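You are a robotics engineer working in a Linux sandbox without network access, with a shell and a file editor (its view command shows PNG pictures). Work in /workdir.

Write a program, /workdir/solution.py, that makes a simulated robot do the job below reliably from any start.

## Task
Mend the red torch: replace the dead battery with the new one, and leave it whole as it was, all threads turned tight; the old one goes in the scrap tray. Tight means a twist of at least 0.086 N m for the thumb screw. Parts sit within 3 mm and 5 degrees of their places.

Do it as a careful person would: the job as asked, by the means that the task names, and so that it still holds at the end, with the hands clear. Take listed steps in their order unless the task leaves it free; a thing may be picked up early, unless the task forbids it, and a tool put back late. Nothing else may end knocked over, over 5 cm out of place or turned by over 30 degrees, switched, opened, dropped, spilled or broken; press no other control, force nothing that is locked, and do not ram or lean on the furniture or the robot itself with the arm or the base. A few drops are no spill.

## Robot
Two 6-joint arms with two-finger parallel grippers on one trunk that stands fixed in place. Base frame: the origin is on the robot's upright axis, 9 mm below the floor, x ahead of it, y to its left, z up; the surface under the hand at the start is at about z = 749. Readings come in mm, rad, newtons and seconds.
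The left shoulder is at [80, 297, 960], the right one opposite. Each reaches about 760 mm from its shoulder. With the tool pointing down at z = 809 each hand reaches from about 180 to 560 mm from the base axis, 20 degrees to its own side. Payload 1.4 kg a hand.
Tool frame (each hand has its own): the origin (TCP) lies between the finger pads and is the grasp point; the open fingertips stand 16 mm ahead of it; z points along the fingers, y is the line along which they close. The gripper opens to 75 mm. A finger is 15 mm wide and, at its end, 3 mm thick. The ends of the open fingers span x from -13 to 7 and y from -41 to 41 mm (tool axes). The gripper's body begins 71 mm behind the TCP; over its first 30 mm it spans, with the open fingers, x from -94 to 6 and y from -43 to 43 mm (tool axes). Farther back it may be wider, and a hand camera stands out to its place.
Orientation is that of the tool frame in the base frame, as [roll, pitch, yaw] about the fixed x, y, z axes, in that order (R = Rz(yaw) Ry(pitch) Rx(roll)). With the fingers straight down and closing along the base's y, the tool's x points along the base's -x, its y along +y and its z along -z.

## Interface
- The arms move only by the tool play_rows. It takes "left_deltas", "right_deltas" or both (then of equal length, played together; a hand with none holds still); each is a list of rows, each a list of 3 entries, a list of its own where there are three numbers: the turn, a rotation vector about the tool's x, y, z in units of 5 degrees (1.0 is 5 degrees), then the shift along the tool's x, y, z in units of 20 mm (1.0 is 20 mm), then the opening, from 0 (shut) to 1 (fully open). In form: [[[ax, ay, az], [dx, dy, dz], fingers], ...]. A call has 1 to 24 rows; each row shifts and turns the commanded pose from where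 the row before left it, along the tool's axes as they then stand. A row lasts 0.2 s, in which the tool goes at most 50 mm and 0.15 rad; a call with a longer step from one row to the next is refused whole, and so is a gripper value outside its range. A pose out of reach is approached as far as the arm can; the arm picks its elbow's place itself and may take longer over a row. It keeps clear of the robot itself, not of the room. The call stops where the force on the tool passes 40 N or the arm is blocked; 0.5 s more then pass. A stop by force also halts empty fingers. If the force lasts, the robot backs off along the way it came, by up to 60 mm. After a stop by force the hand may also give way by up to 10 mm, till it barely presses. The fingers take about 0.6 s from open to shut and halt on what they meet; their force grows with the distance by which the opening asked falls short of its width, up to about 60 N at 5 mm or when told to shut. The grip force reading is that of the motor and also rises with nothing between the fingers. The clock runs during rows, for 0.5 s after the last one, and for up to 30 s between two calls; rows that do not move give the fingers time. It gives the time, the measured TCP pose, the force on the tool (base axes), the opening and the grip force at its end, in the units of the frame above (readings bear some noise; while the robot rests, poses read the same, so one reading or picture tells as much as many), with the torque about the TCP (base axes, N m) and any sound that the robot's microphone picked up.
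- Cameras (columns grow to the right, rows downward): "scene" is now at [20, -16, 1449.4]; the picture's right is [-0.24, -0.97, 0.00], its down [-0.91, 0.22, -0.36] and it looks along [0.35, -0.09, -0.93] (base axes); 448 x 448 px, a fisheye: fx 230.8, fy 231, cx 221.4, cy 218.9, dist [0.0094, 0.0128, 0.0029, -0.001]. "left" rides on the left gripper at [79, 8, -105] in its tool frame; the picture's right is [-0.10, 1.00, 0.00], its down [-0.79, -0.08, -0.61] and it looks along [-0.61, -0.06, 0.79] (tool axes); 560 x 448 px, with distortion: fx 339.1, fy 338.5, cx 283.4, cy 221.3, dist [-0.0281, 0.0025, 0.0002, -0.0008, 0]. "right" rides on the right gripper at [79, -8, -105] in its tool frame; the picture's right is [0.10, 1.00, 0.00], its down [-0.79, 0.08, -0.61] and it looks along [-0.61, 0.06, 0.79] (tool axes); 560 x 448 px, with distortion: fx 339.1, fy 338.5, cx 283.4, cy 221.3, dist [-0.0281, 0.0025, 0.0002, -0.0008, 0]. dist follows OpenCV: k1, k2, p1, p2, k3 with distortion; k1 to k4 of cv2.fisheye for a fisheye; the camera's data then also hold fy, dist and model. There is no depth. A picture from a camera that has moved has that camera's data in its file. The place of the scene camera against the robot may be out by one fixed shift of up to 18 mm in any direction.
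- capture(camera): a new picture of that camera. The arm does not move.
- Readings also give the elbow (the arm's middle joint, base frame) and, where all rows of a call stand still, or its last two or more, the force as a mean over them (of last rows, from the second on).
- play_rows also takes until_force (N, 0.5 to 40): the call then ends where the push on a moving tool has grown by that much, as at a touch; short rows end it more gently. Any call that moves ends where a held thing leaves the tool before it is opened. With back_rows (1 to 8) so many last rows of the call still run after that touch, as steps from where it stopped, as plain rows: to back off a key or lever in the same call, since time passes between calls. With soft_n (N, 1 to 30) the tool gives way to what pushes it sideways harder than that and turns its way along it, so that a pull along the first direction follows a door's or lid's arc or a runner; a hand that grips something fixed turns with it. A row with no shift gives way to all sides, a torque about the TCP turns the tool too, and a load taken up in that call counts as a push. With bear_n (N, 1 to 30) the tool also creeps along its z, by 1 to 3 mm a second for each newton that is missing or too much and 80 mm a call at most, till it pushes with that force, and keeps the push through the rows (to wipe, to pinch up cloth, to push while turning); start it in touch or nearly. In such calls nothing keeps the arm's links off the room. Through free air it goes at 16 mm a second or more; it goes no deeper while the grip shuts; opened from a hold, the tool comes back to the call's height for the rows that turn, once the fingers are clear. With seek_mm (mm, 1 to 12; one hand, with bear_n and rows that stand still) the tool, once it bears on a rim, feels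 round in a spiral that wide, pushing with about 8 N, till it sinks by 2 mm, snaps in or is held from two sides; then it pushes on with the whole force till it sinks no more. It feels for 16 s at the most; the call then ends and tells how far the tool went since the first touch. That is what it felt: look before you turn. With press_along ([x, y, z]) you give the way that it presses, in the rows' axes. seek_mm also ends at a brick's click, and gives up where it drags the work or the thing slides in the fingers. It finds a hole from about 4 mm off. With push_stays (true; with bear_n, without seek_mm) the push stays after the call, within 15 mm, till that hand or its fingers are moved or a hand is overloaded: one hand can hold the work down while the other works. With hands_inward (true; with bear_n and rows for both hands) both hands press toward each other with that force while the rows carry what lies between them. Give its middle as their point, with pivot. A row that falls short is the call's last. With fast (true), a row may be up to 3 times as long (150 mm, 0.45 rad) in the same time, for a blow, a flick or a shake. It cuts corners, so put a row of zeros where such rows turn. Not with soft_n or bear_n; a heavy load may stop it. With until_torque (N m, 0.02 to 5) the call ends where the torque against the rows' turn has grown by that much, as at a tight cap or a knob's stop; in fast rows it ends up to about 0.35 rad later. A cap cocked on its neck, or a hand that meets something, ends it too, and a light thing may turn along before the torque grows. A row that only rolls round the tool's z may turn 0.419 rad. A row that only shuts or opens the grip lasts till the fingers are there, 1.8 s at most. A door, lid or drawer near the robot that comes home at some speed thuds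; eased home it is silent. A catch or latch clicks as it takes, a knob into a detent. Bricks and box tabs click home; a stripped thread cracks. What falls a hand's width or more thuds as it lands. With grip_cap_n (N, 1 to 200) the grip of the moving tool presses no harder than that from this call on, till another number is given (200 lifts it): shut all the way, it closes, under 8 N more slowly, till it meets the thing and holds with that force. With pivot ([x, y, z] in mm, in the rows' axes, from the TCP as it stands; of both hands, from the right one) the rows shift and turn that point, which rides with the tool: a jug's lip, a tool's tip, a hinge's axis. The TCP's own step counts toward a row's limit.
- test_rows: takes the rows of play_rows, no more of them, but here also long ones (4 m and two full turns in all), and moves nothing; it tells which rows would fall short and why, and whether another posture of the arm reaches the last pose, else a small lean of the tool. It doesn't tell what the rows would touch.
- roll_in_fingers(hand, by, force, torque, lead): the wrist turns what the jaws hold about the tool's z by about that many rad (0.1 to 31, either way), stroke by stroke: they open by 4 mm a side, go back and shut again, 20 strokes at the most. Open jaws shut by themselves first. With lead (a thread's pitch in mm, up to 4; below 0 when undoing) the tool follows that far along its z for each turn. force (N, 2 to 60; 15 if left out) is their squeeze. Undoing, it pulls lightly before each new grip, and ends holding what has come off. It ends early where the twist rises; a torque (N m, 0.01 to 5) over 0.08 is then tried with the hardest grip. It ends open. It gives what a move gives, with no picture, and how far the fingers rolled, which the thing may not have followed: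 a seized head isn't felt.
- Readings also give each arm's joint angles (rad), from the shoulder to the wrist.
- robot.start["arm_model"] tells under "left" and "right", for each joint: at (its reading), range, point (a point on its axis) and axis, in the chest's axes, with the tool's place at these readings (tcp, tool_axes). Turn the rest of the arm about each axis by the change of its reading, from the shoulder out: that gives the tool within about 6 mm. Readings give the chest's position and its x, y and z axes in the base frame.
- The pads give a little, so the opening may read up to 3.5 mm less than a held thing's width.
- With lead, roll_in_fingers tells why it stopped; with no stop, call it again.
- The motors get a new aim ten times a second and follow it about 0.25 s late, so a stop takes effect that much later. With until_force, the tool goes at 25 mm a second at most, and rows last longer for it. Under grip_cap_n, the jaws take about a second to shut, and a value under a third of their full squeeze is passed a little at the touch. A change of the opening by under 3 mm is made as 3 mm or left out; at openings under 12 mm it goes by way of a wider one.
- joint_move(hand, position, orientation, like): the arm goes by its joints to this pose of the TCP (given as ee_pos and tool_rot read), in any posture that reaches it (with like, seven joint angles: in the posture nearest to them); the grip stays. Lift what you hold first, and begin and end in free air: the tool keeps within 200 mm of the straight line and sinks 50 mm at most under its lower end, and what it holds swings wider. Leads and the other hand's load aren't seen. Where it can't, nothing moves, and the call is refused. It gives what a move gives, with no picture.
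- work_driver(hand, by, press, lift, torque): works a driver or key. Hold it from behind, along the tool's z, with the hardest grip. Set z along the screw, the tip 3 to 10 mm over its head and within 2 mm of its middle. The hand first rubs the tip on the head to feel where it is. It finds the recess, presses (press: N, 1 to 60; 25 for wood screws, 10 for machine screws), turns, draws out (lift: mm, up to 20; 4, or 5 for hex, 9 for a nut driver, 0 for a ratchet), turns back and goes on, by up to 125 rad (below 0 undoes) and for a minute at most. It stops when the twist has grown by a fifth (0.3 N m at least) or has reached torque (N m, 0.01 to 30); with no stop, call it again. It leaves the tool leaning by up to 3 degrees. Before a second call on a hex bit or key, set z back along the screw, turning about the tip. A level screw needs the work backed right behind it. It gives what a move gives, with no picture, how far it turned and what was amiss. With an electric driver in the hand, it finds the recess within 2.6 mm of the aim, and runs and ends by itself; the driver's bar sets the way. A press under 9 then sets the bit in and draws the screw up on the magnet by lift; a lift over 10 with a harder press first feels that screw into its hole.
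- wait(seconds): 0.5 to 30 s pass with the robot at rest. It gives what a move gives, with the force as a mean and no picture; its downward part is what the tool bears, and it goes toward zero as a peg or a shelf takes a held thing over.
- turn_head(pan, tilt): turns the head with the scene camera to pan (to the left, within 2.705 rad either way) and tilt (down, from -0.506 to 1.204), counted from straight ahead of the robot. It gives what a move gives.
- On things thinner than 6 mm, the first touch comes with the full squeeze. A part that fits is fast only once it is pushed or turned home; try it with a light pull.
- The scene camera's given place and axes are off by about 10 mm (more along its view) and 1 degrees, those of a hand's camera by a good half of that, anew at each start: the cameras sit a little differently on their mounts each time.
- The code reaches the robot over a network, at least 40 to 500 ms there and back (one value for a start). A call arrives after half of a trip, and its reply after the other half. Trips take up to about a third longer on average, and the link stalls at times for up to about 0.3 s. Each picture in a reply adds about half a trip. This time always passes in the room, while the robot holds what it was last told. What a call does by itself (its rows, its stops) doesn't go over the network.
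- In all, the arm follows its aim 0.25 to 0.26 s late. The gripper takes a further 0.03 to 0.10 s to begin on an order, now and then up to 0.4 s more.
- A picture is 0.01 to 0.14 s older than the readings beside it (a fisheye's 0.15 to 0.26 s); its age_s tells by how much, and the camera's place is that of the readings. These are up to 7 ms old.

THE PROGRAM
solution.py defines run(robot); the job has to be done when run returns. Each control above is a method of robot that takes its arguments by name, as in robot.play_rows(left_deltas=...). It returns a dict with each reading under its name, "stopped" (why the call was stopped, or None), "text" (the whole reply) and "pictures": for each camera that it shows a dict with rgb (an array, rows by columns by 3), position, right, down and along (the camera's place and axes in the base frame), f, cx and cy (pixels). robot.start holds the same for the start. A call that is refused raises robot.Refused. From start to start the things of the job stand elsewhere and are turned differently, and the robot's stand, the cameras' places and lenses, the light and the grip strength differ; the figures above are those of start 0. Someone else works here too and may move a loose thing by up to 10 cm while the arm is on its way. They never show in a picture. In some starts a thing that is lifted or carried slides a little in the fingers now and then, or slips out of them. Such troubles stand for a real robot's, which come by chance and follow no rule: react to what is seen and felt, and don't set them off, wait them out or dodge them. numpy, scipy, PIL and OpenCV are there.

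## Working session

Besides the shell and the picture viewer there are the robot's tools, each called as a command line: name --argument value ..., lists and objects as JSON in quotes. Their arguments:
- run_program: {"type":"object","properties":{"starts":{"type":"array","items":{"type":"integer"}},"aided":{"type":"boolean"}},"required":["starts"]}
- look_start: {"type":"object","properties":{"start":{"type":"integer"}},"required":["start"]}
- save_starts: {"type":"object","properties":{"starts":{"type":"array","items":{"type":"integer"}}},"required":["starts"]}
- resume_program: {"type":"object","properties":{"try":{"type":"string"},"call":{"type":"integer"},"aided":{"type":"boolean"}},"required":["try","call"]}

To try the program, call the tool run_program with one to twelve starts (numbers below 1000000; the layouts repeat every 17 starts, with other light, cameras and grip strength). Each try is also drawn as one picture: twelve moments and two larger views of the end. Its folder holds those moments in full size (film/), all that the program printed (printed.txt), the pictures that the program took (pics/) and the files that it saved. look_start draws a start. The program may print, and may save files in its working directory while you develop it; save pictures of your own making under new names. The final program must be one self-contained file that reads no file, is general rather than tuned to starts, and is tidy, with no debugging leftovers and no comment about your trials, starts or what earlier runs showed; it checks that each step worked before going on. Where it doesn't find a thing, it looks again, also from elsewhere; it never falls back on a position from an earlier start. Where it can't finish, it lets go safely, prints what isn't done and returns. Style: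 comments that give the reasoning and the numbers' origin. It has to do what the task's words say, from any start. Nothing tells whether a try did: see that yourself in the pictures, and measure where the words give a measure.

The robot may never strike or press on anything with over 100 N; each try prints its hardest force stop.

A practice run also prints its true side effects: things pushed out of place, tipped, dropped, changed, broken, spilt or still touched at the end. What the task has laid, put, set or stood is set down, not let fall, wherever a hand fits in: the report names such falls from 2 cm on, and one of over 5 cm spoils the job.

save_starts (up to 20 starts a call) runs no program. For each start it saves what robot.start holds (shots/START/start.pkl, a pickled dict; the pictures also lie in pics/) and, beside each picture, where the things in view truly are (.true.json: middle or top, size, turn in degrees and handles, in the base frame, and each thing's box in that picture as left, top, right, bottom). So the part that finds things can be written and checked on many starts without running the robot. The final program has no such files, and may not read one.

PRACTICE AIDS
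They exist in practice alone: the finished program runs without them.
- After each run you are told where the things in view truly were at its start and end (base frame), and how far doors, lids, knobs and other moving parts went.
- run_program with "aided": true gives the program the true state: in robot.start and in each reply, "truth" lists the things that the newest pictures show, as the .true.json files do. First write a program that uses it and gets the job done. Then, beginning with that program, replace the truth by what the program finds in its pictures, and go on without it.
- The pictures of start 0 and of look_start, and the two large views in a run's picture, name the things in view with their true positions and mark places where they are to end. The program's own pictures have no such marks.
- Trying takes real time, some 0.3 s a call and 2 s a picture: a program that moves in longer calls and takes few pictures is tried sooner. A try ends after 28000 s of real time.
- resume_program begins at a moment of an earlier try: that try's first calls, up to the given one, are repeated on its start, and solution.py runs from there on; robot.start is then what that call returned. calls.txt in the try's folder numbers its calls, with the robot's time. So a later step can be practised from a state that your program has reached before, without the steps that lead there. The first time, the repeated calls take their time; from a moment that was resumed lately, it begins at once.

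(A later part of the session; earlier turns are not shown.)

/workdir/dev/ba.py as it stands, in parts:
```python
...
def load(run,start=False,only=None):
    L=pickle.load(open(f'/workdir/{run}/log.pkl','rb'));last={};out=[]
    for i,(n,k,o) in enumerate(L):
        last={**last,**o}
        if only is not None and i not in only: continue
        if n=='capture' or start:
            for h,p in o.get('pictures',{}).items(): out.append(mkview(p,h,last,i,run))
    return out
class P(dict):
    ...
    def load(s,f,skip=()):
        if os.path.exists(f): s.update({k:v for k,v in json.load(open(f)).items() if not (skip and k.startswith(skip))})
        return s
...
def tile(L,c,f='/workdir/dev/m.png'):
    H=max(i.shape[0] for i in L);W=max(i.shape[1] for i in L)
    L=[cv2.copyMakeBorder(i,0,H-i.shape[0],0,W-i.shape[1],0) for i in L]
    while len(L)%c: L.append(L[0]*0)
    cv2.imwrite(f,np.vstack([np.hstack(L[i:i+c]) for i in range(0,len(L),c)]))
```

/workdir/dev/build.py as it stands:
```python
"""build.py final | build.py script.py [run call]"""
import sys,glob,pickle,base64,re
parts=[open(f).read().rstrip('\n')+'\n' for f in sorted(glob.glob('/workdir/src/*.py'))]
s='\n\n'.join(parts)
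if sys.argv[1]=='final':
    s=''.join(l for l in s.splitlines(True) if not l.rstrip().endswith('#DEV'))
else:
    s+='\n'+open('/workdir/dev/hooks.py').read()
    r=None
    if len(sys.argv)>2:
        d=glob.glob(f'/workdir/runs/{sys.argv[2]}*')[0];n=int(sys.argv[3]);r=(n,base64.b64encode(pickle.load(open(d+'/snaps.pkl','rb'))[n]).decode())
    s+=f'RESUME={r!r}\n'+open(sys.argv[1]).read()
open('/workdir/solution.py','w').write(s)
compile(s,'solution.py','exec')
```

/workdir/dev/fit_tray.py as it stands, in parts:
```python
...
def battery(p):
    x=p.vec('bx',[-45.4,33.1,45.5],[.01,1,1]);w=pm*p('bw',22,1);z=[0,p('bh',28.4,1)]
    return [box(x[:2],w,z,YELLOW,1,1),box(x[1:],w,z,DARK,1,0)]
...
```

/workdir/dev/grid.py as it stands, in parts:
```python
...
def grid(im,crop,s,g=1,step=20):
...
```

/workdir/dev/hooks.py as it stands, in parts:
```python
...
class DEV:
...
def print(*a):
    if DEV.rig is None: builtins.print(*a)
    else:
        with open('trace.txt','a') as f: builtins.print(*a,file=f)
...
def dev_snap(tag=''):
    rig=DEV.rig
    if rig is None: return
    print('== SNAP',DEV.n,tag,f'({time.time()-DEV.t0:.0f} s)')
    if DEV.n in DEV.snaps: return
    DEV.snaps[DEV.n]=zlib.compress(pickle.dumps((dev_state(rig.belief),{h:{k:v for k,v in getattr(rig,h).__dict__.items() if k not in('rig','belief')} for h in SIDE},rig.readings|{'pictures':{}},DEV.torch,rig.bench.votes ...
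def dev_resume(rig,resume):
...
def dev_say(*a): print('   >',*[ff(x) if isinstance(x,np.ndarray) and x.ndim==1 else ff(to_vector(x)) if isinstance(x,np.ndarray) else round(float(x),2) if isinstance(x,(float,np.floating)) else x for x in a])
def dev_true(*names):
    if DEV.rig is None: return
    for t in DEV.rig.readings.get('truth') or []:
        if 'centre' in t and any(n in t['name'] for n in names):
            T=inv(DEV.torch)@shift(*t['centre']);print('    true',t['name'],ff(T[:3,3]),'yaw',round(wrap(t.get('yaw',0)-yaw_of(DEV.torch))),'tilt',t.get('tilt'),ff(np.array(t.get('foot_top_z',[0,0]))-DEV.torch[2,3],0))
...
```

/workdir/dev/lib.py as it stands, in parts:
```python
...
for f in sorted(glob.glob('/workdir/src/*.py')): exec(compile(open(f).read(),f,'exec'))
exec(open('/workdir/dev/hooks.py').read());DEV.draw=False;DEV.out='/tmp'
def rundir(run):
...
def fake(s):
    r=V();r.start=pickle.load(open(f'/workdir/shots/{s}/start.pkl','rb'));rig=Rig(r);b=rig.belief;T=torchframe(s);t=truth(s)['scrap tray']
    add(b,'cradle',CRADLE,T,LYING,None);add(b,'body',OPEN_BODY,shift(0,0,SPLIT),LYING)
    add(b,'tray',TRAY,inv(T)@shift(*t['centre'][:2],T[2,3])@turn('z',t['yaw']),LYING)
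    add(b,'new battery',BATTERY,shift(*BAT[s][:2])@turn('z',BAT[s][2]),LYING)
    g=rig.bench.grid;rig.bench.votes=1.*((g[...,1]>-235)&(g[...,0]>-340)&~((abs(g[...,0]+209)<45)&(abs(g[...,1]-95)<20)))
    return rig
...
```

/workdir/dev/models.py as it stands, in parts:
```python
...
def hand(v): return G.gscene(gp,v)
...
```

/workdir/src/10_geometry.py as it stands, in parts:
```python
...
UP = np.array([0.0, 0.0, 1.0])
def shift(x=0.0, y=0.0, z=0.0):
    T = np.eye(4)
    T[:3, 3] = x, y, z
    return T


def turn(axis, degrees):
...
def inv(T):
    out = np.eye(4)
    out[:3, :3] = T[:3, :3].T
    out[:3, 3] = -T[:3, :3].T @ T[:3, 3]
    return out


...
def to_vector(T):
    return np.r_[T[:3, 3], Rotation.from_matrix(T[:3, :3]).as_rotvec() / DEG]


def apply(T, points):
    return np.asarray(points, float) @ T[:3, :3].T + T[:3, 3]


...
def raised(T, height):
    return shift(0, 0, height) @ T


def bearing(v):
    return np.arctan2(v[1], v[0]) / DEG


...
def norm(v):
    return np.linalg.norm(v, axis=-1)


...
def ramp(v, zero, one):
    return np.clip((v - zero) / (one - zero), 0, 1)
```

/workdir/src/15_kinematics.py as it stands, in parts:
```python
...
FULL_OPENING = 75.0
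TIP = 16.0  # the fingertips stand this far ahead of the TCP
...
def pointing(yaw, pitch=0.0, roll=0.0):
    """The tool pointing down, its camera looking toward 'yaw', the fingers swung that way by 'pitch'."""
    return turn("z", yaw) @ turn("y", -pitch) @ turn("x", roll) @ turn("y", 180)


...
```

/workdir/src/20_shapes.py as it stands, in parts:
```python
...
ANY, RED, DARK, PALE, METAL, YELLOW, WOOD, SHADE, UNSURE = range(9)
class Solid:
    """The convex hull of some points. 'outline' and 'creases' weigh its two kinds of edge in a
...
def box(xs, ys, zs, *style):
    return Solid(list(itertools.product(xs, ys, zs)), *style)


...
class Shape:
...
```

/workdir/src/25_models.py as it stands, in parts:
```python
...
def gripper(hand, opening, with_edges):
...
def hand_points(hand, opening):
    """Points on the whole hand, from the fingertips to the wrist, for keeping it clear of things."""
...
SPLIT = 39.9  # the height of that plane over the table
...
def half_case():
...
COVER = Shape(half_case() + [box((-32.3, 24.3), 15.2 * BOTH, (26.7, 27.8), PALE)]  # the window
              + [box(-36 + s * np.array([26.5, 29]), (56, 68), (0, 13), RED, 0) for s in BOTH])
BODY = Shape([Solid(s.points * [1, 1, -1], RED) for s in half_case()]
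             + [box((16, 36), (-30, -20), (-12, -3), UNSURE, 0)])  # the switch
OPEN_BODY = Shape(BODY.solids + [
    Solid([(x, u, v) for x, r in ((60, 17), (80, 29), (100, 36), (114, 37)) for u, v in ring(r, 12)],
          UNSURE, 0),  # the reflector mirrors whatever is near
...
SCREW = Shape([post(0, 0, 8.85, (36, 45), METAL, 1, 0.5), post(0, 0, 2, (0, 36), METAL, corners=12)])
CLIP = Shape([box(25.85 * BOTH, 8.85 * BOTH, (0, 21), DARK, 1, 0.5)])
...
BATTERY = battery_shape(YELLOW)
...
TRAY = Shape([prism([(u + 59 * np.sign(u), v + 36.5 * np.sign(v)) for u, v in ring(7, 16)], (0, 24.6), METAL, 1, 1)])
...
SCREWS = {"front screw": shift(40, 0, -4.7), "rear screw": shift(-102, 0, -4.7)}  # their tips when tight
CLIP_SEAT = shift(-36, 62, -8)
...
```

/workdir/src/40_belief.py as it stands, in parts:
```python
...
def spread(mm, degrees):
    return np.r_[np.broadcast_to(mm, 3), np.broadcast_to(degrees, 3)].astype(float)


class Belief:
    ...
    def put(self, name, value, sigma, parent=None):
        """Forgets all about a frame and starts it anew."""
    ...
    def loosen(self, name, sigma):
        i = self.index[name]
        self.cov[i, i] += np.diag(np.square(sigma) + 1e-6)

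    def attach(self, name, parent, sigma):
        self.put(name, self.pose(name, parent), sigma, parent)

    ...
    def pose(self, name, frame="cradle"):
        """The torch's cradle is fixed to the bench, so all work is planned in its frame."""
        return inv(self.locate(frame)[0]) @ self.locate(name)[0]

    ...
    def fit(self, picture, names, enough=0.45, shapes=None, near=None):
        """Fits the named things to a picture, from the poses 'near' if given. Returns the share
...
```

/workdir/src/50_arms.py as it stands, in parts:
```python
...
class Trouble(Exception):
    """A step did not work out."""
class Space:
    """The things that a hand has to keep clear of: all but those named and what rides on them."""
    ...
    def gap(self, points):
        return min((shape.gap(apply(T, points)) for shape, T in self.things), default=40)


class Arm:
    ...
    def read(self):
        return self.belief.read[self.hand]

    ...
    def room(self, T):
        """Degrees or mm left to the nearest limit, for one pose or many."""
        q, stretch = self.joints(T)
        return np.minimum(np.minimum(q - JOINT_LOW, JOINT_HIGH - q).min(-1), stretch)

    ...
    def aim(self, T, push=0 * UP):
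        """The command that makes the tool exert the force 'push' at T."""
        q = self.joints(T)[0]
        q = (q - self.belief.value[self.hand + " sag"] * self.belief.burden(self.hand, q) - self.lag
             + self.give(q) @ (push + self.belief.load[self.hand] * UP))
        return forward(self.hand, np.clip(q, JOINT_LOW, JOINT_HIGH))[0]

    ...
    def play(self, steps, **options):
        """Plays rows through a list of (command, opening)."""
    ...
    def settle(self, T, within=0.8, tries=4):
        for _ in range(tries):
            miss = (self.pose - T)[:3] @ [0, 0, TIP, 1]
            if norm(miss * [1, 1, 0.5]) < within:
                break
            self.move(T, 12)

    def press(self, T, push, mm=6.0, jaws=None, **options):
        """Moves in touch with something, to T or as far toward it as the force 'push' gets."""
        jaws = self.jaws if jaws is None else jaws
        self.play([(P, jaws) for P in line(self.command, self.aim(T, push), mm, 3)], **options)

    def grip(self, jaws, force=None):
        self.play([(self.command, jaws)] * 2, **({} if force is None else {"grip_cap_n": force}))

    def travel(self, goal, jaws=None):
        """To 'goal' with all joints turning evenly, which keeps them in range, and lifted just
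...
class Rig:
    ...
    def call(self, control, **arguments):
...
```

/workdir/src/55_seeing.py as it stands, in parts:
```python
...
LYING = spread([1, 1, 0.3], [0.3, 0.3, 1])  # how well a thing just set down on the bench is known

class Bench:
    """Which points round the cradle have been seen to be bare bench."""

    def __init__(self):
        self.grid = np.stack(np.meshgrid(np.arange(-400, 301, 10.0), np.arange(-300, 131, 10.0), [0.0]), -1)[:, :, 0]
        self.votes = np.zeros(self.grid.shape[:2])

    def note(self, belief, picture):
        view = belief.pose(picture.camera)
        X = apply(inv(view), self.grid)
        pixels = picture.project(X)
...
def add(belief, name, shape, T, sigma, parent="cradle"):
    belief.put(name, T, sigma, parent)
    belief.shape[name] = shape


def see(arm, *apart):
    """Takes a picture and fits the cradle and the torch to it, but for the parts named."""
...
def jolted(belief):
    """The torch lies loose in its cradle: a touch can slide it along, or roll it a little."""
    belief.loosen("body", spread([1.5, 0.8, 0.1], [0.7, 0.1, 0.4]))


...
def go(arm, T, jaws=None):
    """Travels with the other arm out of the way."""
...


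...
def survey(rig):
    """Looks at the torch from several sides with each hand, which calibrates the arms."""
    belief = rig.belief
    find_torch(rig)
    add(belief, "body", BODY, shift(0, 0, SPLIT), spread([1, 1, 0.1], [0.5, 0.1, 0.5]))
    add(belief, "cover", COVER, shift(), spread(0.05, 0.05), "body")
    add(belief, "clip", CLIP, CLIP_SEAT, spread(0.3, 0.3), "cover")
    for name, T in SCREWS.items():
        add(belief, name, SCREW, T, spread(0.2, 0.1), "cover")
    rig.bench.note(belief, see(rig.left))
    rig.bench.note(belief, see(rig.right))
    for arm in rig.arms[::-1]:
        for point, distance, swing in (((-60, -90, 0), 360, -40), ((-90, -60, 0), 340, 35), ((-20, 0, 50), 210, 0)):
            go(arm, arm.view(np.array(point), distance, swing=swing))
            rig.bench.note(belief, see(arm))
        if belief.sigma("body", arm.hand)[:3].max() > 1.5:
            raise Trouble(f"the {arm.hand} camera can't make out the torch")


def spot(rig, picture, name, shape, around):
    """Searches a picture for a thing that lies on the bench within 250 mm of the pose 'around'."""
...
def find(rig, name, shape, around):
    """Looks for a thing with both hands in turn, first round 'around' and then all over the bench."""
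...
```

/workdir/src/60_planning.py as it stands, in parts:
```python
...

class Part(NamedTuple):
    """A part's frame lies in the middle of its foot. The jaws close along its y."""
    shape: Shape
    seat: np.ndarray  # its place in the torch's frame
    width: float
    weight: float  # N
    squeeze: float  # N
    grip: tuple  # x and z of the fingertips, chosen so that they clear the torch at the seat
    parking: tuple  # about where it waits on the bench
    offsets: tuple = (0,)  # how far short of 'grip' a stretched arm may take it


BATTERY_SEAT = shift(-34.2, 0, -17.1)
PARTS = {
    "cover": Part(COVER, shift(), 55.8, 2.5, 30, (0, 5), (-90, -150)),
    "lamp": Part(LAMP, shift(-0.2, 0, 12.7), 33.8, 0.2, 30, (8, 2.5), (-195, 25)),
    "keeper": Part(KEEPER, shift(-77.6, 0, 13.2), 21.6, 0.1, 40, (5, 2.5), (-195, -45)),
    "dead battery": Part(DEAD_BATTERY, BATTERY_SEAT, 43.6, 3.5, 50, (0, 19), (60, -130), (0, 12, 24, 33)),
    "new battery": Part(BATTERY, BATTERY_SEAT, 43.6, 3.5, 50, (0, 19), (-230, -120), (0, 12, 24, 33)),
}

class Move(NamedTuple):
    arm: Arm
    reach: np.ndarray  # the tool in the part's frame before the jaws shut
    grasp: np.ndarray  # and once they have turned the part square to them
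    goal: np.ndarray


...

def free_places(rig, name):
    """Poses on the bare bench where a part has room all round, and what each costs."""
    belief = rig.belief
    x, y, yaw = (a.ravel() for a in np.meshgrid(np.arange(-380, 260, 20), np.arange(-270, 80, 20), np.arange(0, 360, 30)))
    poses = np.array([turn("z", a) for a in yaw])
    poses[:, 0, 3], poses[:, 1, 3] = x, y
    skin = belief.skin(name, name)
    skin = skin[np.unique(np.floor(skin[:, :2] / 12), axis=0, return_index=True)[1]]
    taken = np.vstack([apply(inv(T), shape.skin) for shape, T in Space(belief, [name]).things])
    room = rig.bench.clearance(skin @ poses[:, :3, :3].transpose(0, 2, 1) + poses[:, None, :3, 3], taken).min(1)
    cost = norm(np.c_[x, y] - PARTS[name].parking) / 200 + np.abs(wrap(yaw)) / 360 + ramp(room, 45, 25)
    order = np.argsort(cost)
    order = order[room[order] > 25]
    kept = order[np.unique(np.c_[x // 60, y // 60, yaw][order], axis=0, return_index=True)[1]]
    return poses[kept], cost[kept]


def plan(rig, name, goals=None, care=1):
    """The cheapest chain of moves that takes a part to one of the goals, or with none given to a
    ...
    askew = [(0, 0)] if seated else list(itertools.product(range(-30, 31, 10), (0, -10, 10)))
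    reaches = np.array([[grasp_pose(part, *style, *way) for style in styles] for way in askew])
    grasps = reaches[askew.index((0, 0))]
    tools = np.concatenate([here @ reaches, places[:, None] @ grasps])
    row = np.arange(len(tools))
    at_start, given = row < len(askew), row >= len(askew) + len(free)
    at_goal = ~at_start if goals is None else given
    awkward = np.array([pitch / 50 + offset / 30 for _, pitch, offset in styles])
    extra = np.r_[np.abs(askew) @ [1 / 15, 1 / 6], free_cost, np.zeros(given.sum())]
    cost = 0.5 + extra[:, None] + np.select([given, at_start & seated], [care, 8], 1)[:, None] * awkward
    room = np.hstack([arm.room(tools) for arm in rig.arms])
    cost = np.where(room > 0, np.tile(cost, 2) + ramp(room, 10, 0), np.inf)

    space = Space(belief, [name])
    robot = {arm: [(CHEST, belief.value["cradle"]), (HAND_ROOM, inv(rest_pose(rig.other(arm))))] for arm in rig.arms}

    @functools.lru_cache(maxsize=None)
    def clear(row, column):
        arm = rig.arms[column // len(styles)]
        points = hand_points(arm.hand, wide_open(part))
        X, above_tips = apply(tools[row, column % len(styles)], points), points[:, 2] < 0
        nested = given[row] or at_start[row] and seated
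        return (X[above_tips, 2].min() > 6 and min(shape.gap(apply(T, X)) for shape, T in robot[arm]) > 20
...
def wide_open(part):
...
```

```bash
cd /workdir && python3 - <<'E'
p='src/25_models.py';s=open(p).read()
s=s.replace('''BODY = Shape([Solid(s.points * [1, 1, -1], RED) for s in half_case()]
             + [box((16, 36), (-30, -20), (-12, -3), UNSURE, 0)])  # the switch
OPEN_BODY = Shape(BODY.solids + [
''','''BODY = Shape([Solid(s.points * [1, 1, -1], RED) for s in half_case()] + [
    box((16, 36), (-30, -20), (-12, -3), UNSURE, 0),  # the switch
''')
q='src/60_planning.py';t=open(q).read()
a=t.index('class Part(');b=t.index('class Move(')
s+='\n\n'+t[a:b].rstrip()+'\n';t=t[:a]+t[b:]
t=t.replace('''for shape, T in Space(belief, [name]).things])
''','''for shape, T in Space(belief, [name]).things]
                      + [apply(T, PARTS[other].shape.skin) for other, T in rig.bench.kept.items() if other != name])
''')
t=t.replace('''    cost = np.where(room > 0, np.tile(cost, 2) + ramp(room, 10, 0), np.inf)
''','''    cost = np.where(room > 0, np.tile(cost, 2) + ramp(room, 10, 0), np.inf)
    # At the torch the left hand comes from behind, where neither reflector nor handle hides its work.
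    cost[given & (care > 1) | at_start & seated, len(styles):] += 2.5
''')
open(p,'w').write(s);open(q,'w').write(t)
p='src/55_seeing.py';s=open(p).read()
s=s.replace('''        self.votes = np.zeros(self.grid.shape[:2])
''','''        self.votes = np.zeros(self.grid.shape[:2])
        self.kept = {}  # places kept free for parts that will need them
''')
s=s.replace('''    add(belief, "cover", COVER, shift(), spread(0.05, 0.05), "body")
''','''    for name in ("cover", "lamp", "keeper", "dead battery"):
        add(belief, name, PARTS[name].shape, PARTS[name].seat, SEATED, "body")
''')
s=s.replace('''

class Bench''','''SEATED = spread(0.05, 0.05)


class Bench''',1)
open(p,'w').write(s)
p='dev/lib.py';s=open(p).read()
s=s.replace("OPEN_BODY,shift(0,0,SPLIT),LYING)","BODY,shift(0,0,SPLIT),LYING)\n    for n in list(PARTS)[:4]: add(b,n,PARTS[n].shape,PARTS[n].seat,LYING,'body')\n    add(b,'clip',CLIP,CLIP_SEAT,LYING,'cover')\n    for n in SCREWS: add(b,n,SCREW,SCREWS[n],LYING,'cover')")
open(p,'w').write(s)
p='dev/hooks.py';s=open(p).read()
s=s.replace("rig.bench.votes","rig.bench.__dict__")
open(p,'w').write(s)
E
cat > dev/reach.py <<'E'
from lib import *
for s in map(int,sys.argv[1:]) if sys.argv[1:] else range(17):
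    rig=fake(s);b=rig.belief;t=time.time();print(s)
    try:
        tray=[b.pose('tray')@shift(0,0,4)@turn('z',a) for a in (0,180)]
        say=dev_say;dev_say=lambda *a:0
        rig.bench.kept['dead battery']=plan(rig,'dead battery',tray)[0].goal
        rig.bench.kept['cover']=plan(rig,'cover')[0].goal;dev_say=say
        m=plan(rig,'new battery',[b.pose('body')@BATTERY_SEAT],8)
        if len(m)>1: b.put('new battery',m[-2].goal,LYING,'cradle')
        for n in ('cover','lamp','keeper','dead battery'):
            m=plan(rig,n,tray if n[0]=='d' else None);b.put(n,m[-1].goal,LYING,'cradle')
    except Trouble as e: print(e);dev_say=say
E
cd dev; python3 reach.py | sed "s/   > plan //;s/ battery//;s/[',]//g;s/left/L/g;s/right/R/g;s/ (0 0) / /g;s/[()]//g" | tr '\n' '|' | sed 's/|\([0-9]*\)|/\n\1 /g'; cd ..; python3 -c "
import cv2,numpy as np
cv2.imwrite('dev/m.png',np.hstack([cv2.imread(f'runs/024_start{s}/bench.png') for s in (0,10)]))"
```

```text
0|dead L 0 0 0 40 40 -130 30 R 0 0 0  33 197 -123 -0|cover L 0 0 0 35 -200 -110 0|new L 0 44 0 30 10 10 -240 10 0 L 0 0 0  38 -34 0 0|cover L 0 0 0 35 -200 -110 0|lamp L 0 20 0 60 180 -10 30|keeper L 0 0 0 42 -60 -190 0|dead L 0 0 0 40 40 -130 -30 R 180 0 0  30 197 -123 -0
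1 dead L 0 0 0 40 40 -130 30 R 0 0 0  29 197 -124 -0|cover L 0 0 0 33 -180 -150 0|new R 180 44 0 12 -220 -10 -60 L 0 0 0  18 -34 -0 0|cover L 0 0 0 33 -160 -170 0|lamp L 0 24 0 67 180 -10 30|keeper L 0 0 0 42 -300 -30 90|dead L 0 0 0 40 40 -130 60 R 0 0 0  19 197 -124 -0
2 dead L 0 0 0 21 -20 -130 0 R 0 8 0  40 195 -126 0|cover L 0 4 0 8 -220 -90 90|new R 0 52 12 10 0 18 -140 -130 90 L 0 0 0  31 -34 -0 0|cover L 0 4 0 8 -220 -90 90|no hand can take the lamp from where it is to where it has to go
3 dead L 0 0 0 37 40 -130 30 R 0 0 0  26 196 -124 180|cover L 0 0 0 30 -240 -90 -90|new L 0 24 0 18 -100 -170 0 L 0 0 0  54 -34 -0 0|cover L 0 0 0 30 -240 -90 -90|lamp L 0 0 0 27 -100 -90 0|keeper L 0 0 0 40 -300 70 60|dead L 0 0 0 37 40 -130 -30 R 180 0 0  28 196 -124 0
4 dead L 0 0 0 24 -20 -130 0 R 0 0 0  36 196 -126 -0|cover L 0 4 0 14 -220 -90 90|new R 0 40 0 9 -140 -130 90 L 0 0 0  36 -34 -0 0|cover L 0 4 0 14 -220 -90 90|no hand can take the lamp from where it is to where it has to go
5 dead L 0 0 0 49 60 -130 0 L 0 24 0  56 212 -23 64|cover L 0 0 0 44 -180 -90 120|new L 180 36 0 14 -40 -130 -90 L 0 0 0  40 -34 0 0|cover L 0 0 0 44 -180 -90 120|lamp L 0 0 0 41 180 -170 90|keeper L 0 0 0 50 -280 50 30|dead L 0 0 0 49 80 -130 60 L 0 24 0  54 212 -23 64
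6 dead L 0 0 0 24 -20 -130 0 R 0 0 0  37 195 -127 -0|cover L 0 4 0 13 -220 -90 90|new L 0 56 0 10 0 7 -120 -170 -60 L 0 0 0  48 -34 -0 0|cover L 0 4 0 13 -240 -70 -90|lamp R 180 0 0 10 80 -130 -90|keeper L 0 0 0 31 -300 70 60|dead L 0 0 0 24 -20 -150 -60 R 180 0 0  47 195 -127 180
7 dead L 0 0 0 36 40 -130 30 R 0 0 0  45 195 -127 0|cover L 0 0 0 29 -200 -110 -30|new R 0 0 0 0 10 20 -34 -0 0|cover L 0 0 0 29 -200 -110 -30|lamp L 0 4 0 33 -280 30 30|keeper L 0 0 0 39 -200 30 0|dead L 0 0 0 36 40 -130 30 R 0 0 0  45 195 -127 0
8 dead L 0 0 0 47 60 -130 0 L 0 32 0  53 235 52 41|cover L 0 8 0 53 -180 -110 0|new L 0 0 0 37 -34 -0 0|cover L 0 8 0 53 -180 -110 0|lamp L 0 0 0 39 -200 30 0|keeper L 0 0 0 48 -40 -190 0|dead L 0 0 0 47 80 -130 0 L 0 32 0  58 235 52 41
9 dead L 0 0 0 45 40 -130 30 R 0 0 0  49 197 -124 -0|cover L 0 0 0 39 -200 -110 -30|new R 0 4 0 0 -10 11 -34 0 0|cover L 0 0 0 39 -200 -110 -30|lamp L 0 0 0 36 -280 30 30|keeper L 0 0 0 47 -200 30 0|dead L 0 0 0 45 40 -130 30 R 0 0 0  49 197 -124 -0
10 dead R 180 0 0 31 197 -125 -0|cover R 180 0 0 34 -100 -150 0|new R 180 24 0 8 -240 -10 0 L 0 8 0  53 -34 0 0|cover R 180 0 0 34 -100 -150 0|lamp R 0 0 0 11 -260 -90 30|keeper L 0 0 0 6 -280 -170 0|dead R 180 0 0 31 197 -125 -0
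11 dead L 0 0 0 36 40 -130 30 R 0 0 0  31 195 -127 0|cover L 0 0 0 29 -180 -150 0|new R 0 56 12 12 -260 10 150 L 0 0 0  37 -34 -0 0|cover L 0 0 0 29 -180 -150 0|lamp L 0 28 0 70 180 -10 30|keeper L 0 0 0 39 -180 -30 30|dead L 0 0 0 36 40 -130 30 R 0 0 0  31 195 -127 0
12 dead L 0 0 0 24 -20 -130 0 R 0 0 0  36 197 -124 -0|cover L 0 4 0 14 -220 -90 90|new L 180 48 24 30 10 5 -120 -130 -90 L 0 0 0  35 -34 -0 0|cover L 0 4 0 14 -220 -90 90|no hand can take the lamp from where it is to where it has to go
13 dead L 0 0 0 29 -20 -130 0 R 0 0 0  40 197 -124 0|cover L 0 0 0 11 -220 -90 90|new R 0 56 24 20 0 11 -120 -130 90 L 0 0 0  29 -34 -0 0|cover L 0 0 0 11 -220 -90 90|no hand can take the lamp from where it is to where it has to go
14 dead L 0 0 0 34 40 -130 30 R 0 4 0  37 196 -125 0|cover L 0 4 0 34 -180 -150 0|new L 180 56 0 -10 0 7 -260 10 150 L 0 0 0  20 -34 -0 0|cover L 0 4 0 34 -180 -150 0|lamp L 0 32 0 66 160 70 30|keeper L 0 0 0 38 -180 -30 30|dead L 0 0 0 34 40 -130 30 R 0 4 0  37 196 -125 0
15 dead L 0 0 0 18 -20 -130 0 R 0 12 0  42 197 -125 0|cover L 0 8 0 17 -220 -90 90|new R 0 36 0 30 10 18 -140 -130 90 L 0 0 0  28 -34 -0 0|cover L 0 8 0 17 -220 -90 90|no hand can take the lamp from where it is to where it has to go
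16 dead L 0 0 0 38 40 -130 30 R 0 4 0  36 196 -126 -0|cover L 0 0 0 32 -200 -110 -30|no hand can take the new from where it is to where it has to go|
```

View /workdir/dev/m.png

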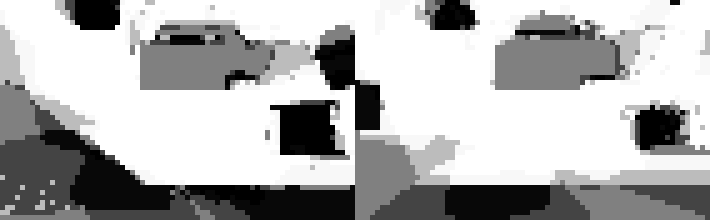

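```bash
cd /workdir && python3 - <<'E'
q='src/60_planning.py';t=open(q).read()
t=t.replace('''for shape, T in Space(belief, [name]).things]
                      + [apply(T, PARTS[other].shape.skin) for other, T in rig.bench.kept.items() if other != name])
''','''for shape, T in Space(belief, [name]).things] + kept)
''').replace("def free_places(rig, name):","def free_places(rig, name, kept):").replace("free_places(rig, name)\n","free_places(rig, name, rig.bench.kept if goals is None else [])\n")
t=t.replace("ramp(room, 45, 25)","ramp(room, 40, 18)").replace("room[order] > 25","room[order] > 18")
t=t.replace("np.abs(askew) @ [1 / 15, 1 / 6]","np.abs(askew) @ [1 / 12, 1 / 4]")
open(q,'w').write(t)
p='src/55_seeing.py';s=open(p).read()
s=s.replace("self.kept = {}  # places kept free for parts that will need them","self.kept = []  # outlines that are kept free for setting the batteries down on their way")
open(p,'w').write(s)
p='src/25_models.py';s=open(p).read()
s=s.replace("(60, -130)","(30, -140)").replace("(-230, -120)","(30, -140)").replace("(-90, -150)","(-180, -150)").replace("(-195, 25)","(-195, 30)").replace("(-195, -45)","(-195, -30)")
open(p,'w').write(s)
E
cat > dev/reach.py <<'E'
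from lib import *
for s in map(int,sys.argv[1:]) if sys.argv[1:] else range(17):
    rig=fake(s);b=rig.belief;t=time.time();print(s)
    try:
        tray=[b.pose('tray')@shift(0,0,4)@turn('z',a) for a in (0,180)];seat=[b.pose('body')@BATTERY_SEAT]
        say=dev_say;dev_say=lambda *a:0
        rig.bench.kept=[apply(m.goal,BATTERY.skin) for m in plan(rig,'dead battery',tray)+plan(rig,'new battery',seat,8)];dev_say=say
        for n in ('cover','lamp','keeper','dead battery'):
            m=plan(rig,n,tray if n[0]=='d' else None);b.put(n,m[-1].goal,LYING,'cradle')
        plan(rig,'new battery',seat,8)
    except Trouble as e: print(e);dev_say=say
E
cd dev; python3 reach.py | sed "s/   > plan //;s/ battery//;s/[',]//g;s/left/L/g;s/right/R/g;s/ (0 0) / /g;s/[()]//g" | tr '\n' '|' | sed 's/|\([0-9]*\)|/\n\1 /g' | grep -E "no hand|^(0|2|10|12|15|16)\b"
```

```text
0|dead L 0 0 0 40 20 -150 0 R 0 0 0  20 197 -123 -0|new R 180 32 0 11 40 -130 0 L 0 0 0  39 -34 0 0|cover L 0 0 0 35 -200 -110 0|lamp L 0 0 0 32 -200 30 0|keeper L 0 0 0 42 -280 10 0|dead L 0 0 0 40 20 -130 0 R 0 0 0  21 197 -123 -0|new R 180 32 0 11 40 -130 0 L 0 0 0  39 -34 0 0
2 dead L 0 0 0 21 -20 -150 0 R 0 8 0  40 195 -126 0|new R 0 52 12 10 0 18 -20 -150 0 L 0 0 0  23 -34 -0 0|cover L 0 4 0 8 -220 -90 90|lamp L 0 8 0 16 -120 -110 60|keeper L 0 0 0 29 -120 -190 0|dead L 0 0 0 21 20 -150 90 R 0 8 0  49 195 -126 0|new R 0 52 12 10 0 18 20 -150 90 L 0 0 0  25 -34 -0 0
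10 dead R 180 0 0 31 197 -125 -0|new R 180 28 0 22 40 -130 0 L 0 8 0  14 -34 0 0|cover R 180 0 0 34 -180 -150 0|lamp R 0 0 0 11 -200 -10 30|keeper L 0 0 0 6 -280 30 0|dead R 180 0 0 31 197 -125 -0|new R 180 28 0 22 20 -150 0 L 0 8 0  36 -34 0 0
12 dead L 0 0 0 24 20 -150 60 R 0 0 0  39 197 -124 -0|new L 180 56 24 30 0 3 40 -130 -120 L 0 0 0  2 -34 -0 0|cover L 0 4 0 14 -180 -150 0|lamp L 0 4 0 5 -200 10 0|keeper L 0 0 0 30 -280 -10 -60|dead L 0 0 0 24 20 -150 90 R 0 0 0  39 197 -124 -0|new L 180 56 24 30 0 3 20 -150 -120 L 0 0 0  5 -34 -0 0
15 dead L 0 0 0 18 -20 -110 0 R 0 12 0  41 197 -125 0|new R 0 48 24 30 0 12 -20 -110 0 L 0 0 0  12 -34 -0 0|cover L 0 8 0 17 -220 -90 90|lamp L 0 8 0 9 -120 -170 -30|keeper L 0 0 0 28 -140 -90 0|dead L 0 0 0 18 -20 -110 0 R 0 12 0  41 197 -125 0|new R 0 36 0 30 10 18 -20 -110 0 L 0 0 0  12 -34 -0 0
16 dead L 0 0 0 38 20 -130 0 R 0 4 0  37 196 -126 -0|new L 180 36 0 10 40 -130 -90 L 0 0 0  37 -34 -0 0|cover L 0 0 0 32 -200 -110 -30|lamp L 0 0 0 29 -200 30 0|keeper L 0 0 0 41 -280 30 0|dead L 0 0 0 38 40 -130 0 R 0 4 0  36 196 -126 -0|new L 180 36 0 10 40 -150 90 L 0 0 0  28 -34 -0 0|
```

```bash
cd /workdir && cat > src/70_handling.py <<'E'
# ---------------------------------------------------------------------------------------------
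# Taking parts up and setting them down
# ---------------------------------------------------------------------------------------------

def unmoved(arm, name):
    """Looks whether a thing still is where it was. If it isn't, it is searched for."""
    belief = arm.belief
    before, picture = belief.pose(name), see(arm)
    if belief.parent[name] == "body":
        return True
    belief.loosen(name, LYING)
    if belief.fit(picture, [name], 0.55) < 0.55 and not spot(arm.rig, picture, name, belief.shape[name], before):
        find(arm.rig, name, belief.shape[name], before)
        return False
    return norm(to_vector(inv(before) @ belief.pose(name))) < 8


def reach_for(rig, name, goals=None, care=1):
    """Plans a part's way and brings the open jaws round it. Returns the moves."""
    belief, part = rig.belief, PARTS[name]
    above = part.shape.points[:, 2].max() - part.grip[1] + 6
    for _ in range(6):
        moves = plan(rig, name, goals, care)
        arm, reach = moves[0][:2]
        go(arm, raised(belief.pose(name) @ reach, above + 28), wide_open(part))
        if unmoved(arm, name):
            arm.move(raised(belief.pose(name) @ reach, above))
            if unmoved(arm, name):
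                arm.settle(raised(belief.pose(name) @ reach, above), 2)
                arm.settle(belief.pose(name) @ reach, 1)
                return moves
    raise Trouble(f"the {name} doesn't stay where it is seen")


def holding(arm):
    return abs(arm.opening - PARTS[arm.held].width) < 3


def take_hold(move, name, squeeze=None):
    """Shuts the jaws, which centre the part between them and turn it square."""
    arm, belief, part = move.arm, move.arm.belief, PARTS[name]
    arm.grip(0, squeeze or part.squeeze)
    if abs(arm.opening - part.width) > 3:
        arm.grip(wide_open(part))
        raise Trouble(f"the jaws didn't get hold of the {name}")
    x, _, z = (belief.pose(name, arm.hand) @ move.reach)[:3, 3]
    belief.put(name, shift(x, 0, z) @ inv(move.grasp), spread([1.5, 0.2, 1], [0.3, 1, 0.3]), arm.hand)
    arm.held, belief.load[arm.hand] = name, part.weight


def watch(arm):
    """Looks at the torch and at how the held part sits in the fingers, where it may have slid."""
    belief, name = arm.belief, arm.held
    if holding(arm):
        picture = see(arm)
        for slide in (0.4, 4, 10):
            belief.loosen(name, slide * spread([1, 0, 1], [0, 1.5, 0]))
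            if belief.fit(picture, [name], 0.55) >= 0.55:
                return
    raise Trouble(f"the {name} has slipped")


def let_go(arm, onto, sigma):
    """Opens the jaws with no strain left in the arm, so that the hand doesn't jump."""
    belief, name = arm.belief, arm.held
    belief.load[arm.hand] = 0.0
    arm.press(arm.pose, 0 * UP, 12)
    belief.attach(name, onto, sigma)
    arm.held = None
    arm.grip(min(arm.opening + 14, FULL_OPENING))
    arm.move(raised(arm.pose, 45))


def set_down(arm, goal):
    belief, name = arm.belief, arm.held
    go(arm, raised(goal, 42) @ inv(belief.value[name]))
    watch(arm)
    T = goal @ inv(belief.value[name])
    arm.move(raised(T, 12), 15)
    belief.load[arm.hand] = 0.0
    arm.press(raised(T, -2), -1.0 * UP)
    if arm.pose[2, 3] > T[2, 3] + 6:
        raise Trouble(f"something is in the way under the {name}")
    let_go(arm, "cradle", LYING + spread(1, 1))
    if not unmoved(arm, name):
        print(f"The {name} has shifted since it was set down.")
E
cat > src/80_screws.py <<'E'
# ---------------------------------------------------------------------------------------------
# The thumb screws. They stay in their holes in the cover, which later guides them back.
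# ---------------------------------------------------------------------------------------------

class Knob:
    """Turns a thumb screw with the fingertips, in strokes as long as the wrist allows."""

    PITCH = 0.7  # M4

    def __init__(self, rig, name):
        self.belief, self.name = rig.belief, name
        choices = []
        for arm, self.lean in itertools.product(rig.arms, (0, 8, 16, 24)):
            yaws = bearing(self.belief.pose(name)[:3, 3] - arm.shoulder) + np.arange(-130, 131, 2.0)
            barred = np.flatnonzero(np.r_[True, arm.room(np.array([self.tool(yaw) for yaw in yaws])) < 4, True])
            k = np.diff(barred).argmax()
            yaws = yaws[barred[k]:barred[k + 1] - 1]
            choices.append((2 * len(yaws) - self.lean - 25 * (arm is rig.right), arm, self.lean, yaws))
        _, self.arm, self.lean, yaws = max(choices, key=lambda choice: choice[0])
        if len(yaws) < 25:
            raise Trouble(f"no hand can turn the {name}")
        self.low, self.high = yaws[[0, -1]]
        self.turns = (self.high - self.low) / 360
        dev_say(name, self.arm.hand, self.lean, self.low, self.high)  #DEV

    def tool(self, yaw, height=0.0):
        """The pads, 4 mm from their ends, on the middle of the head. A lean brings the wrist, which
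        stands beside the fingers' line, over the screw and so saves reach."""
        head = apply(self.belief.pose(self.name, "body"), (41 + height) * UP)
        return self.belief.pose("body") @ shift(*head) @ pointing(yaw, self.lean) @ shift(1, 0, 4 - TIP)

    def look(self):
        """Returns how far the screw stands above its seat."""
        jolted(self.belief)
        self.belief.loosen(self.name, spread([0.1, 0.1, 1.5], 0.1))
        see(self.arm)
        return (self.belief.pose(self.name, "body") - SCREWS[self.name])[2, 3]

    def approach(self, yaw):
        go(self.arm, self.tool(yaw, 35), 40)
        self.look()
        self.arm.settle(self.tool(yaw), 1.5)

    def stroke(self, start, end, squeeze):
        """Grips, turns, opens and goes back, all in one call."""
        yaws = np.linspace(start, end, int(abs(end - start) / 23.5) + 2)
        there = [self.arm.aim(self.tool(yaw, (yaw - start) / 360 * self.PITCH)) for yaw in yaws]
        self.arm.play([(there[0], 30)] + [(T, 0) for T in there] + [(T, 30) for T in there[::-1]],
                      fast=True, grip_cap_n=squeeze)

    def is_free(self, yaw):
        """Pulls on the screw with some 2 N, which is too little to lift the torch."""
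        arm = self.arm
        arm.settle(self.tool(yaw), 1)
        arm.grip(0, 15)
        start = arm.pose
        arm.press(start, 2.2 * UP)
        rise = (arm.pose - start)[2, 3]
        dev_say("rise", rise)  #DEV
        arm.press(start, 0 * UP)
        arm.grip(30)
        return rise > 3.2


def undo_screw(rig, name):
    knob = Knob(rig, name)
    knob.approach(knob.low)
    for k in range(1, int(14 / knob.turns)):
        knob.stroke(knob.low, knob.high, 60 if k % 12 == 1 else 20)
        if k % 3 == 0:
            knob.look()
            dev_say(k, knob.belief.pose(name, "body")[2, 3] + 4.7);dev_true("screw")  #DEV
        if k * knob.turns > 6.4 and knob.is_free(knob.low):  # six turns of the thread are in the body
            return
    raise Trouble(f"the {name} doesn't come free")
E
cat > src/85_opening.py <<'E'
# ---------------------------------------------------------------------------------------------
# Taking the torch apart
# ---------------------------------------------------------------------------------------------

def remove_cover(rig):
    """Lifting the cover prises the clip off the body's half of the handle; it stays on the cover's."""
    move = reach_for(rig, "cover")[0]
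    arm = move.arm
    take_hold(move, "cover")
    arm.press(raised(arm.pose, 50), 0 * UP, 4)
    dev_true("body", "cover", "clip")  #DEV
    jolted(rig.belief)
    watch(arm)
    dev_true("body", "cover", "clip")  #DEV
    set_down(arm, move.goal)


def remove_lamp(rig):
    move = reach_for(rig, "lamp")[0]
    arm = move.arm
    take_hold(move, "lamp")
    arm.press(raised(arm.pose, 25), 0 * UP, 4)
    jolted(rig.belief)
    watch(arm)
    dev_true("body", "lamp")  #DEV
    set_down(arm, move.goal)


def remove_keeper(rig):
    """The keeper's peg holds more than the torch weighs, so it is rocked off like a tooth while
    the fingertips press on the battery."""
    belief = rig.belief
    move = reach_for(rig, "keeper")[0]
    arm = move.arm
    T = raised(belief.pose("keeper") @ move.grasp, -2.5)
    arm.press(T, -8 * UP, jaws=27)
    take_hold(move, "keeper", 200)
    pivot = belief.pose("body") @ PARTS["keeper"].seat
    heard = len(rig.sounds)
    for angle in (5, 9, -6, 14):
        arm.press(pivot @ turn("y", -angle) @ inv(pivot) @ T, -8 * UP)
        if "pop" in " ".join(rig.sounds[heard:]):
            break
    arm.press(T, 0 * UP)
    arm.press(raised(T, 25), 0 * UP, 4)
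    jolted(belief)
    watch(arm)
    dev_true("body", "keeper")  #DEV
    set_down(arm, move.goal)


def hold_down(arm):
    """Presses the body into its cradle with the shut fingertips, beside the other hand."""
    belief, other = arm.belief, arm.rig.other(arm)
    body, space, points = belief.pose("body"), Space(belief, []), hand_points(arm.hand, 0)
    other_hand = gripper(other.hand, round(other.opening), False)

    def merit(T):
        X = apply(T, points)
        apart = min(other_hand.gap(apply(inv(raised(other.pose, h)), X)) for h in (0, 20, 40))
        return min(arm.room(T), apart, 3 * space.gap(X[points[:, 2] < -10]), 18)

    places = [apply(body, p) for p in ((22, -17, 14), (-88, -7, 14))]  # on the bulkhead, on the pillar
    T = max((shift(*p) @ pointing(bearing(p - arm.shoulder) + swing, 58) @ turn("z", roll) @ shift(0, 0, -TIP)
             for p in places for swing in (0, 15, -15, 30, -30, 45, -45) for roll in (90, -90)), key=merit)
    dev_say("hold", merit(T), T)  #DEV
    if merit(T) < 5:
        raise Trouble("there is no room to hold the torch down")
    away = raised(T @ shift(0, 0, -70), 40)
    arm.travel(away, 0)
    see(arm)
    arm.move(raised(T, 14))
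    see(arm)
    arm.settle(raised(T, 8), 1.5)
    arm.press(T, -12 * UP)
    return T, away


def remove_battery(rig, goals):
    belief = rig.belief
    move = reach_for(rig, "dead battery", goals)[0]
    arm, helper = move.arm, rig.other(move.arm)
    take_hold(move, "dead battery")
    held, away = hold_down(helper)
    T = arm.pose
    for h in (10, 20, 30, 45):
        arm.press(raised(T, h), 0 * UP, 4)
    helper.press(raised(held, 12), 0 * UP, 15)
    helper.move(away)
    jolted(belief)
    watch(arm)
    dev_true("body", "dead")  #DEV
    set_down(arm, move.goal)
E
cat > dev/x.py <<'E'
def main(rig,b,L,R):
    survey(rig)
    find(rig,'tray',TRAY,shift(190,-60,0));dev_true('tray');dev_say(b.pose('tray'))
    find(rig,'new battery',BATTERY,shift(170,60,0));dev_true('new');dev_say(b.pose('new battery'));dev_snap('surveyed')
    tray=[b.pose('tray')@shift(0,0,4)@turn('z',a) for a in (0,180)];seat=[b.pose('body')@BATTERY_SEAT]
    rig.bench.kept=[apply(m.goal,BATTERY.skin) for m in plan(rig,'dead battery',tray)+plan(rig,'new battery',seat,8)]
    for n in SCREWS: undo_screw(rig,n);dev_snap(n)
    remove_cover(rig);dev_snap('cover');remove_lamp(rig);dev_snap('lamp');remove_keeper(rig);dev_snap('keeper');remove_battery(rig,tray);dev_snap('battery')
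    while norm(b.pose('dead battery','tray')[:2,3])>25:
        m=reach_for(rig,'dead battery',tray)[0];take_hold(m,'dead battery');set_down(m.arm,m.goal);dev_true('dead')
    dev_snap('scrapped')
    while len(plan(rig,'new battery',seat,8))>1:
        m=reach_for(rig,'new battery',seat,8)
        if len(m)==1: break
        m=m[0];take_hold(m,'new battery');set_down(m.arm,m.goal);dev_true('new')
E
python3 dev/build.py dev/x.py
```

```text
(no output)
```

run_program --starts '[0,2]' --aided true

```text
start 0: the program crashed; ended at 377 s after 166 calls; force stops 0; side effects: none; picture: runs/025_start0/film.png
truly, at the start (base frame, mm): new battery middle [600.0, -52.0, 764.0], turned -117.0 degrees; case cover middle [442.0, 164.0, 809.0], turned -51.0 degrees; grip clip middle [456.0, 222.0, 793.0], turned -51.0 degrees; thumb screw middle [366.0, 234.0, 808.0], turned -51.0 degrees; scrap tray top [459.0, -76.0, 753.0], turned -51.0 degrees; torch body middle [442.0, 164.0, 786.0], turned -51.0 degrees; scrap tray middle [459.0, -76.0, 762.0], turned -51.0 degrees; leaflet middle [694.0, 335.0, 882.0], turned -57.0 degrees; brown mailer right lid wing middle [196.0, 575.0, 751.0], turned to 0.0 degrees (shut 90.0, open 0.0)
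truly, at the end (base frame, mm): new battery middle [600.0, -52.0, 764.0], turned -117.0 degrees; case cover middle [442.0, 165.0, 809.0], turned -51.0 degrees; grip clip middle [456.0, 223.0, 793.0], turned -51.0 degrees; thumb screw middle [367.0, 234.0, 811.0], turned 21.0 degrees; scrap tray top [459.0, -76.0, 753.0], turned -51.0 degrees; torch body middle [442.0, 165.0, 786.0], turned -51.0 degrees; scrap tray middle [459.0, -76.0, 762.0], turned -51.0 degrees; leaflet middle [694.0, 335.0, 882.0], turned -57.0 degrees
truly, parts that move: brown mailer right lid wing turns from 90 (shut) to 0 (open) degrees: 0 at the start, 0 to 0 on the way, 0 at the end; brown mailer lid turns from 90 (shut) to 0 (open) degrees: -0 at the start, -0 to -0 on the way, -0 at the end; brown mailer back wall turns from 90 (shut) to 0 (open) degrees: -0 at the start, -0 to -0 on the way, -0 at the end; brown mailer front wall turns from 90 (shut) to 0 (open) degrees: 0 at the start, 0 to 0 on the way, 0 at the end; brown mailer left lid wing turns from 90 (shut) to 0 (open) degrees: 0 at the start, 0 to 0 on the way, 0 at the end; brown mailer left back ear turns from 90 (shut) to 0 (open) degrees: 0 at the start, 0 to 0 on the way, 0 at the end; brown mailer right inner wall turns from 90 (shut) to 0 (open) degrees: -0 at the start, -0 to -0 on the way, -0 at the end; brown mailer right back ear turns from 90 (shut) to 0 (open) degrees: 0 at the start, 0 to 0 on the way, 0 at the end
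Traceback (most recent call last):
  File "solution.py", line 1653, in run
    main(rig,rig.belief,rig.left,rig.right)
    ~~~~^^^^^^^^^^^^^^^^^^^^^^^^^^^^^^^^^^^
  File "solution.py", line 1662, in main
    for n in SCREWS: undo_screw(rig,n);dev_snap(n)
                     ~~~~~~~~~~^^^^^^^
  File "solution.py", line 1482, in undo_screw
    raise Trouble(f"the {name} doesn't come free")
<run_path>.Trouble: the rear screw doesn't come free

start 2: the program crashed; ended at 30 s after 16 calls; force stops 0; side effects: none; picture: runs/025_start2/film.png
truly, at the start (base frame, mm): new battery middle [685.0, -13.0, 759.0], turned -2.0 degrees; case cover middle [500.0, 73.0, 804.0], turned -41.0 degrees; grip clip middle [504.0, 133.0, 787.0], turned -41.0 degrees; thumb screw middle [414.0, 130.0, 803.0], turned -41.0 degrees; thumb screw middle [520.0, 36.0, 803.0], turned -41.0 degrees; scrap tray top [555.0, -161.0, 748.0], turned -41.0 degrees; brown mailer right lid wing middle [191.0, 439.0, 746.0], turned to 0.0 degrees (shut 90.0, open 0.0); brown mailer tuck flap middle [171.0, 561.0, 746.0], turned to -0.0 degrees (shut 90.0, open 0.0); brown mailer lid middle [119.0, 502.0, 746.0], turned to -0.0 degrees (shut 90.0, open 0.0); leaflet middle [285.0, 714.0, 877.0], turned -41.0 degrees; brown mailer right inner wall middle [149.0, 257.0, 746.0], turned to -0.0 degrees (shut 90.0, open 0.0); brown mailer left lid wing middle [48.0, 565.0, 746.0], turned to 0.0 degrees (shut 90.0, open 0.0); torch body middle [500.0, 73.0, 781.0], turned -41.0 degrees; brown mailer left back ear middle [-12.0, 508.0, 746.0], turned to 0.0 degrees (shut 90.0, open 0.0); scrap tray middle [555.0, -161.0, 757.0], turned -41.0 degrees; brown mailer front wall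 middle [-44.0, 317.0, 746.0], turned to 0.0 degrees (shut 90.0, open 0.0)
truly, at the end (base frame, mm): new battery middle [685.0, -13.0, 759.0], turned -2.0 degrees; case cover middle [500.0, 73.0, 804.0], turned -41.0 degrees; grip clip middle [504.0, 133.0, 787.0], turned -41.0 degrees; thumb screw middle [414.0, 130.0, 803.0], turned -41.0 degrees; thumb screw middle [520.0, 36.0, 803.0], turned -41.0 degrees; scrap tray top [555.0, -161.0, 748.0], turned -41.0 degrees; torch body middle [500.0, 73.0, 781.0], turned -41.0 degrees; scrap tray middle [555.0, -161.0, 757.0], turned -41.0 degrees; leaflet middle [707.0, 242.0, 877.0], turned -51.0 degrees
truly, parts that move: brown mailer right lid wing turns from 90 (shut) to 0 (open) degrees: 0 at the start, 0 to 0 on the way, 0 at the end; brown mailer tuck flap turns from 90 (shut) to 0 (open) degrees: -0 at the start, -0 to -0 on the way, -0 at the end; brown mailer lid turns from 90 (shut) to 0 (open) degrees: -0 at the start, -0 to -0 on the way, -0 at the end; brown mailer right inner wall turns from 90 (shut) to 0 (open) degrees: -0 at the start, -0 to -0 on the way, -0 at the end; brown mailer left lid wing turns from 90 (shut) to 0 (open) degrees: 0 at the start, 0 to 0 on the way, 0 at the end; brown mailer left back ear turns from 90 (shut) to 0 (open) degrees: 0 at the start, 0 to 0 on the way, 0 at the end; brown mailer front wall turns from 90 (shut) to 0 (open) degrees: 0 at the start, 0 to 0 on the way, 0 at the end; brown mailer right wall top turns from 90 (shut) to 0 (open) degrees: -0 at the start, -0 to -0 on the way, -0 at the end
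Traceback (most recent call last):
  File "solution.py", line 1653, in run
    main(rig,rig.belief,rig.left,rig.right)
    ~~~~^^^^^^^^^^^^^^^^^^^^^^^^^^^^^^^^^^^
  File "solution.py", line 1657, in main
    survey(rig)
    ~~~~~~^^^^^
  File "solution.py", line 1179, in survey
    raise Trouble(f"the {arm.hand} camera can't make out the torch")
<run_path>.Trouble: the left camera can't make out the torch
```

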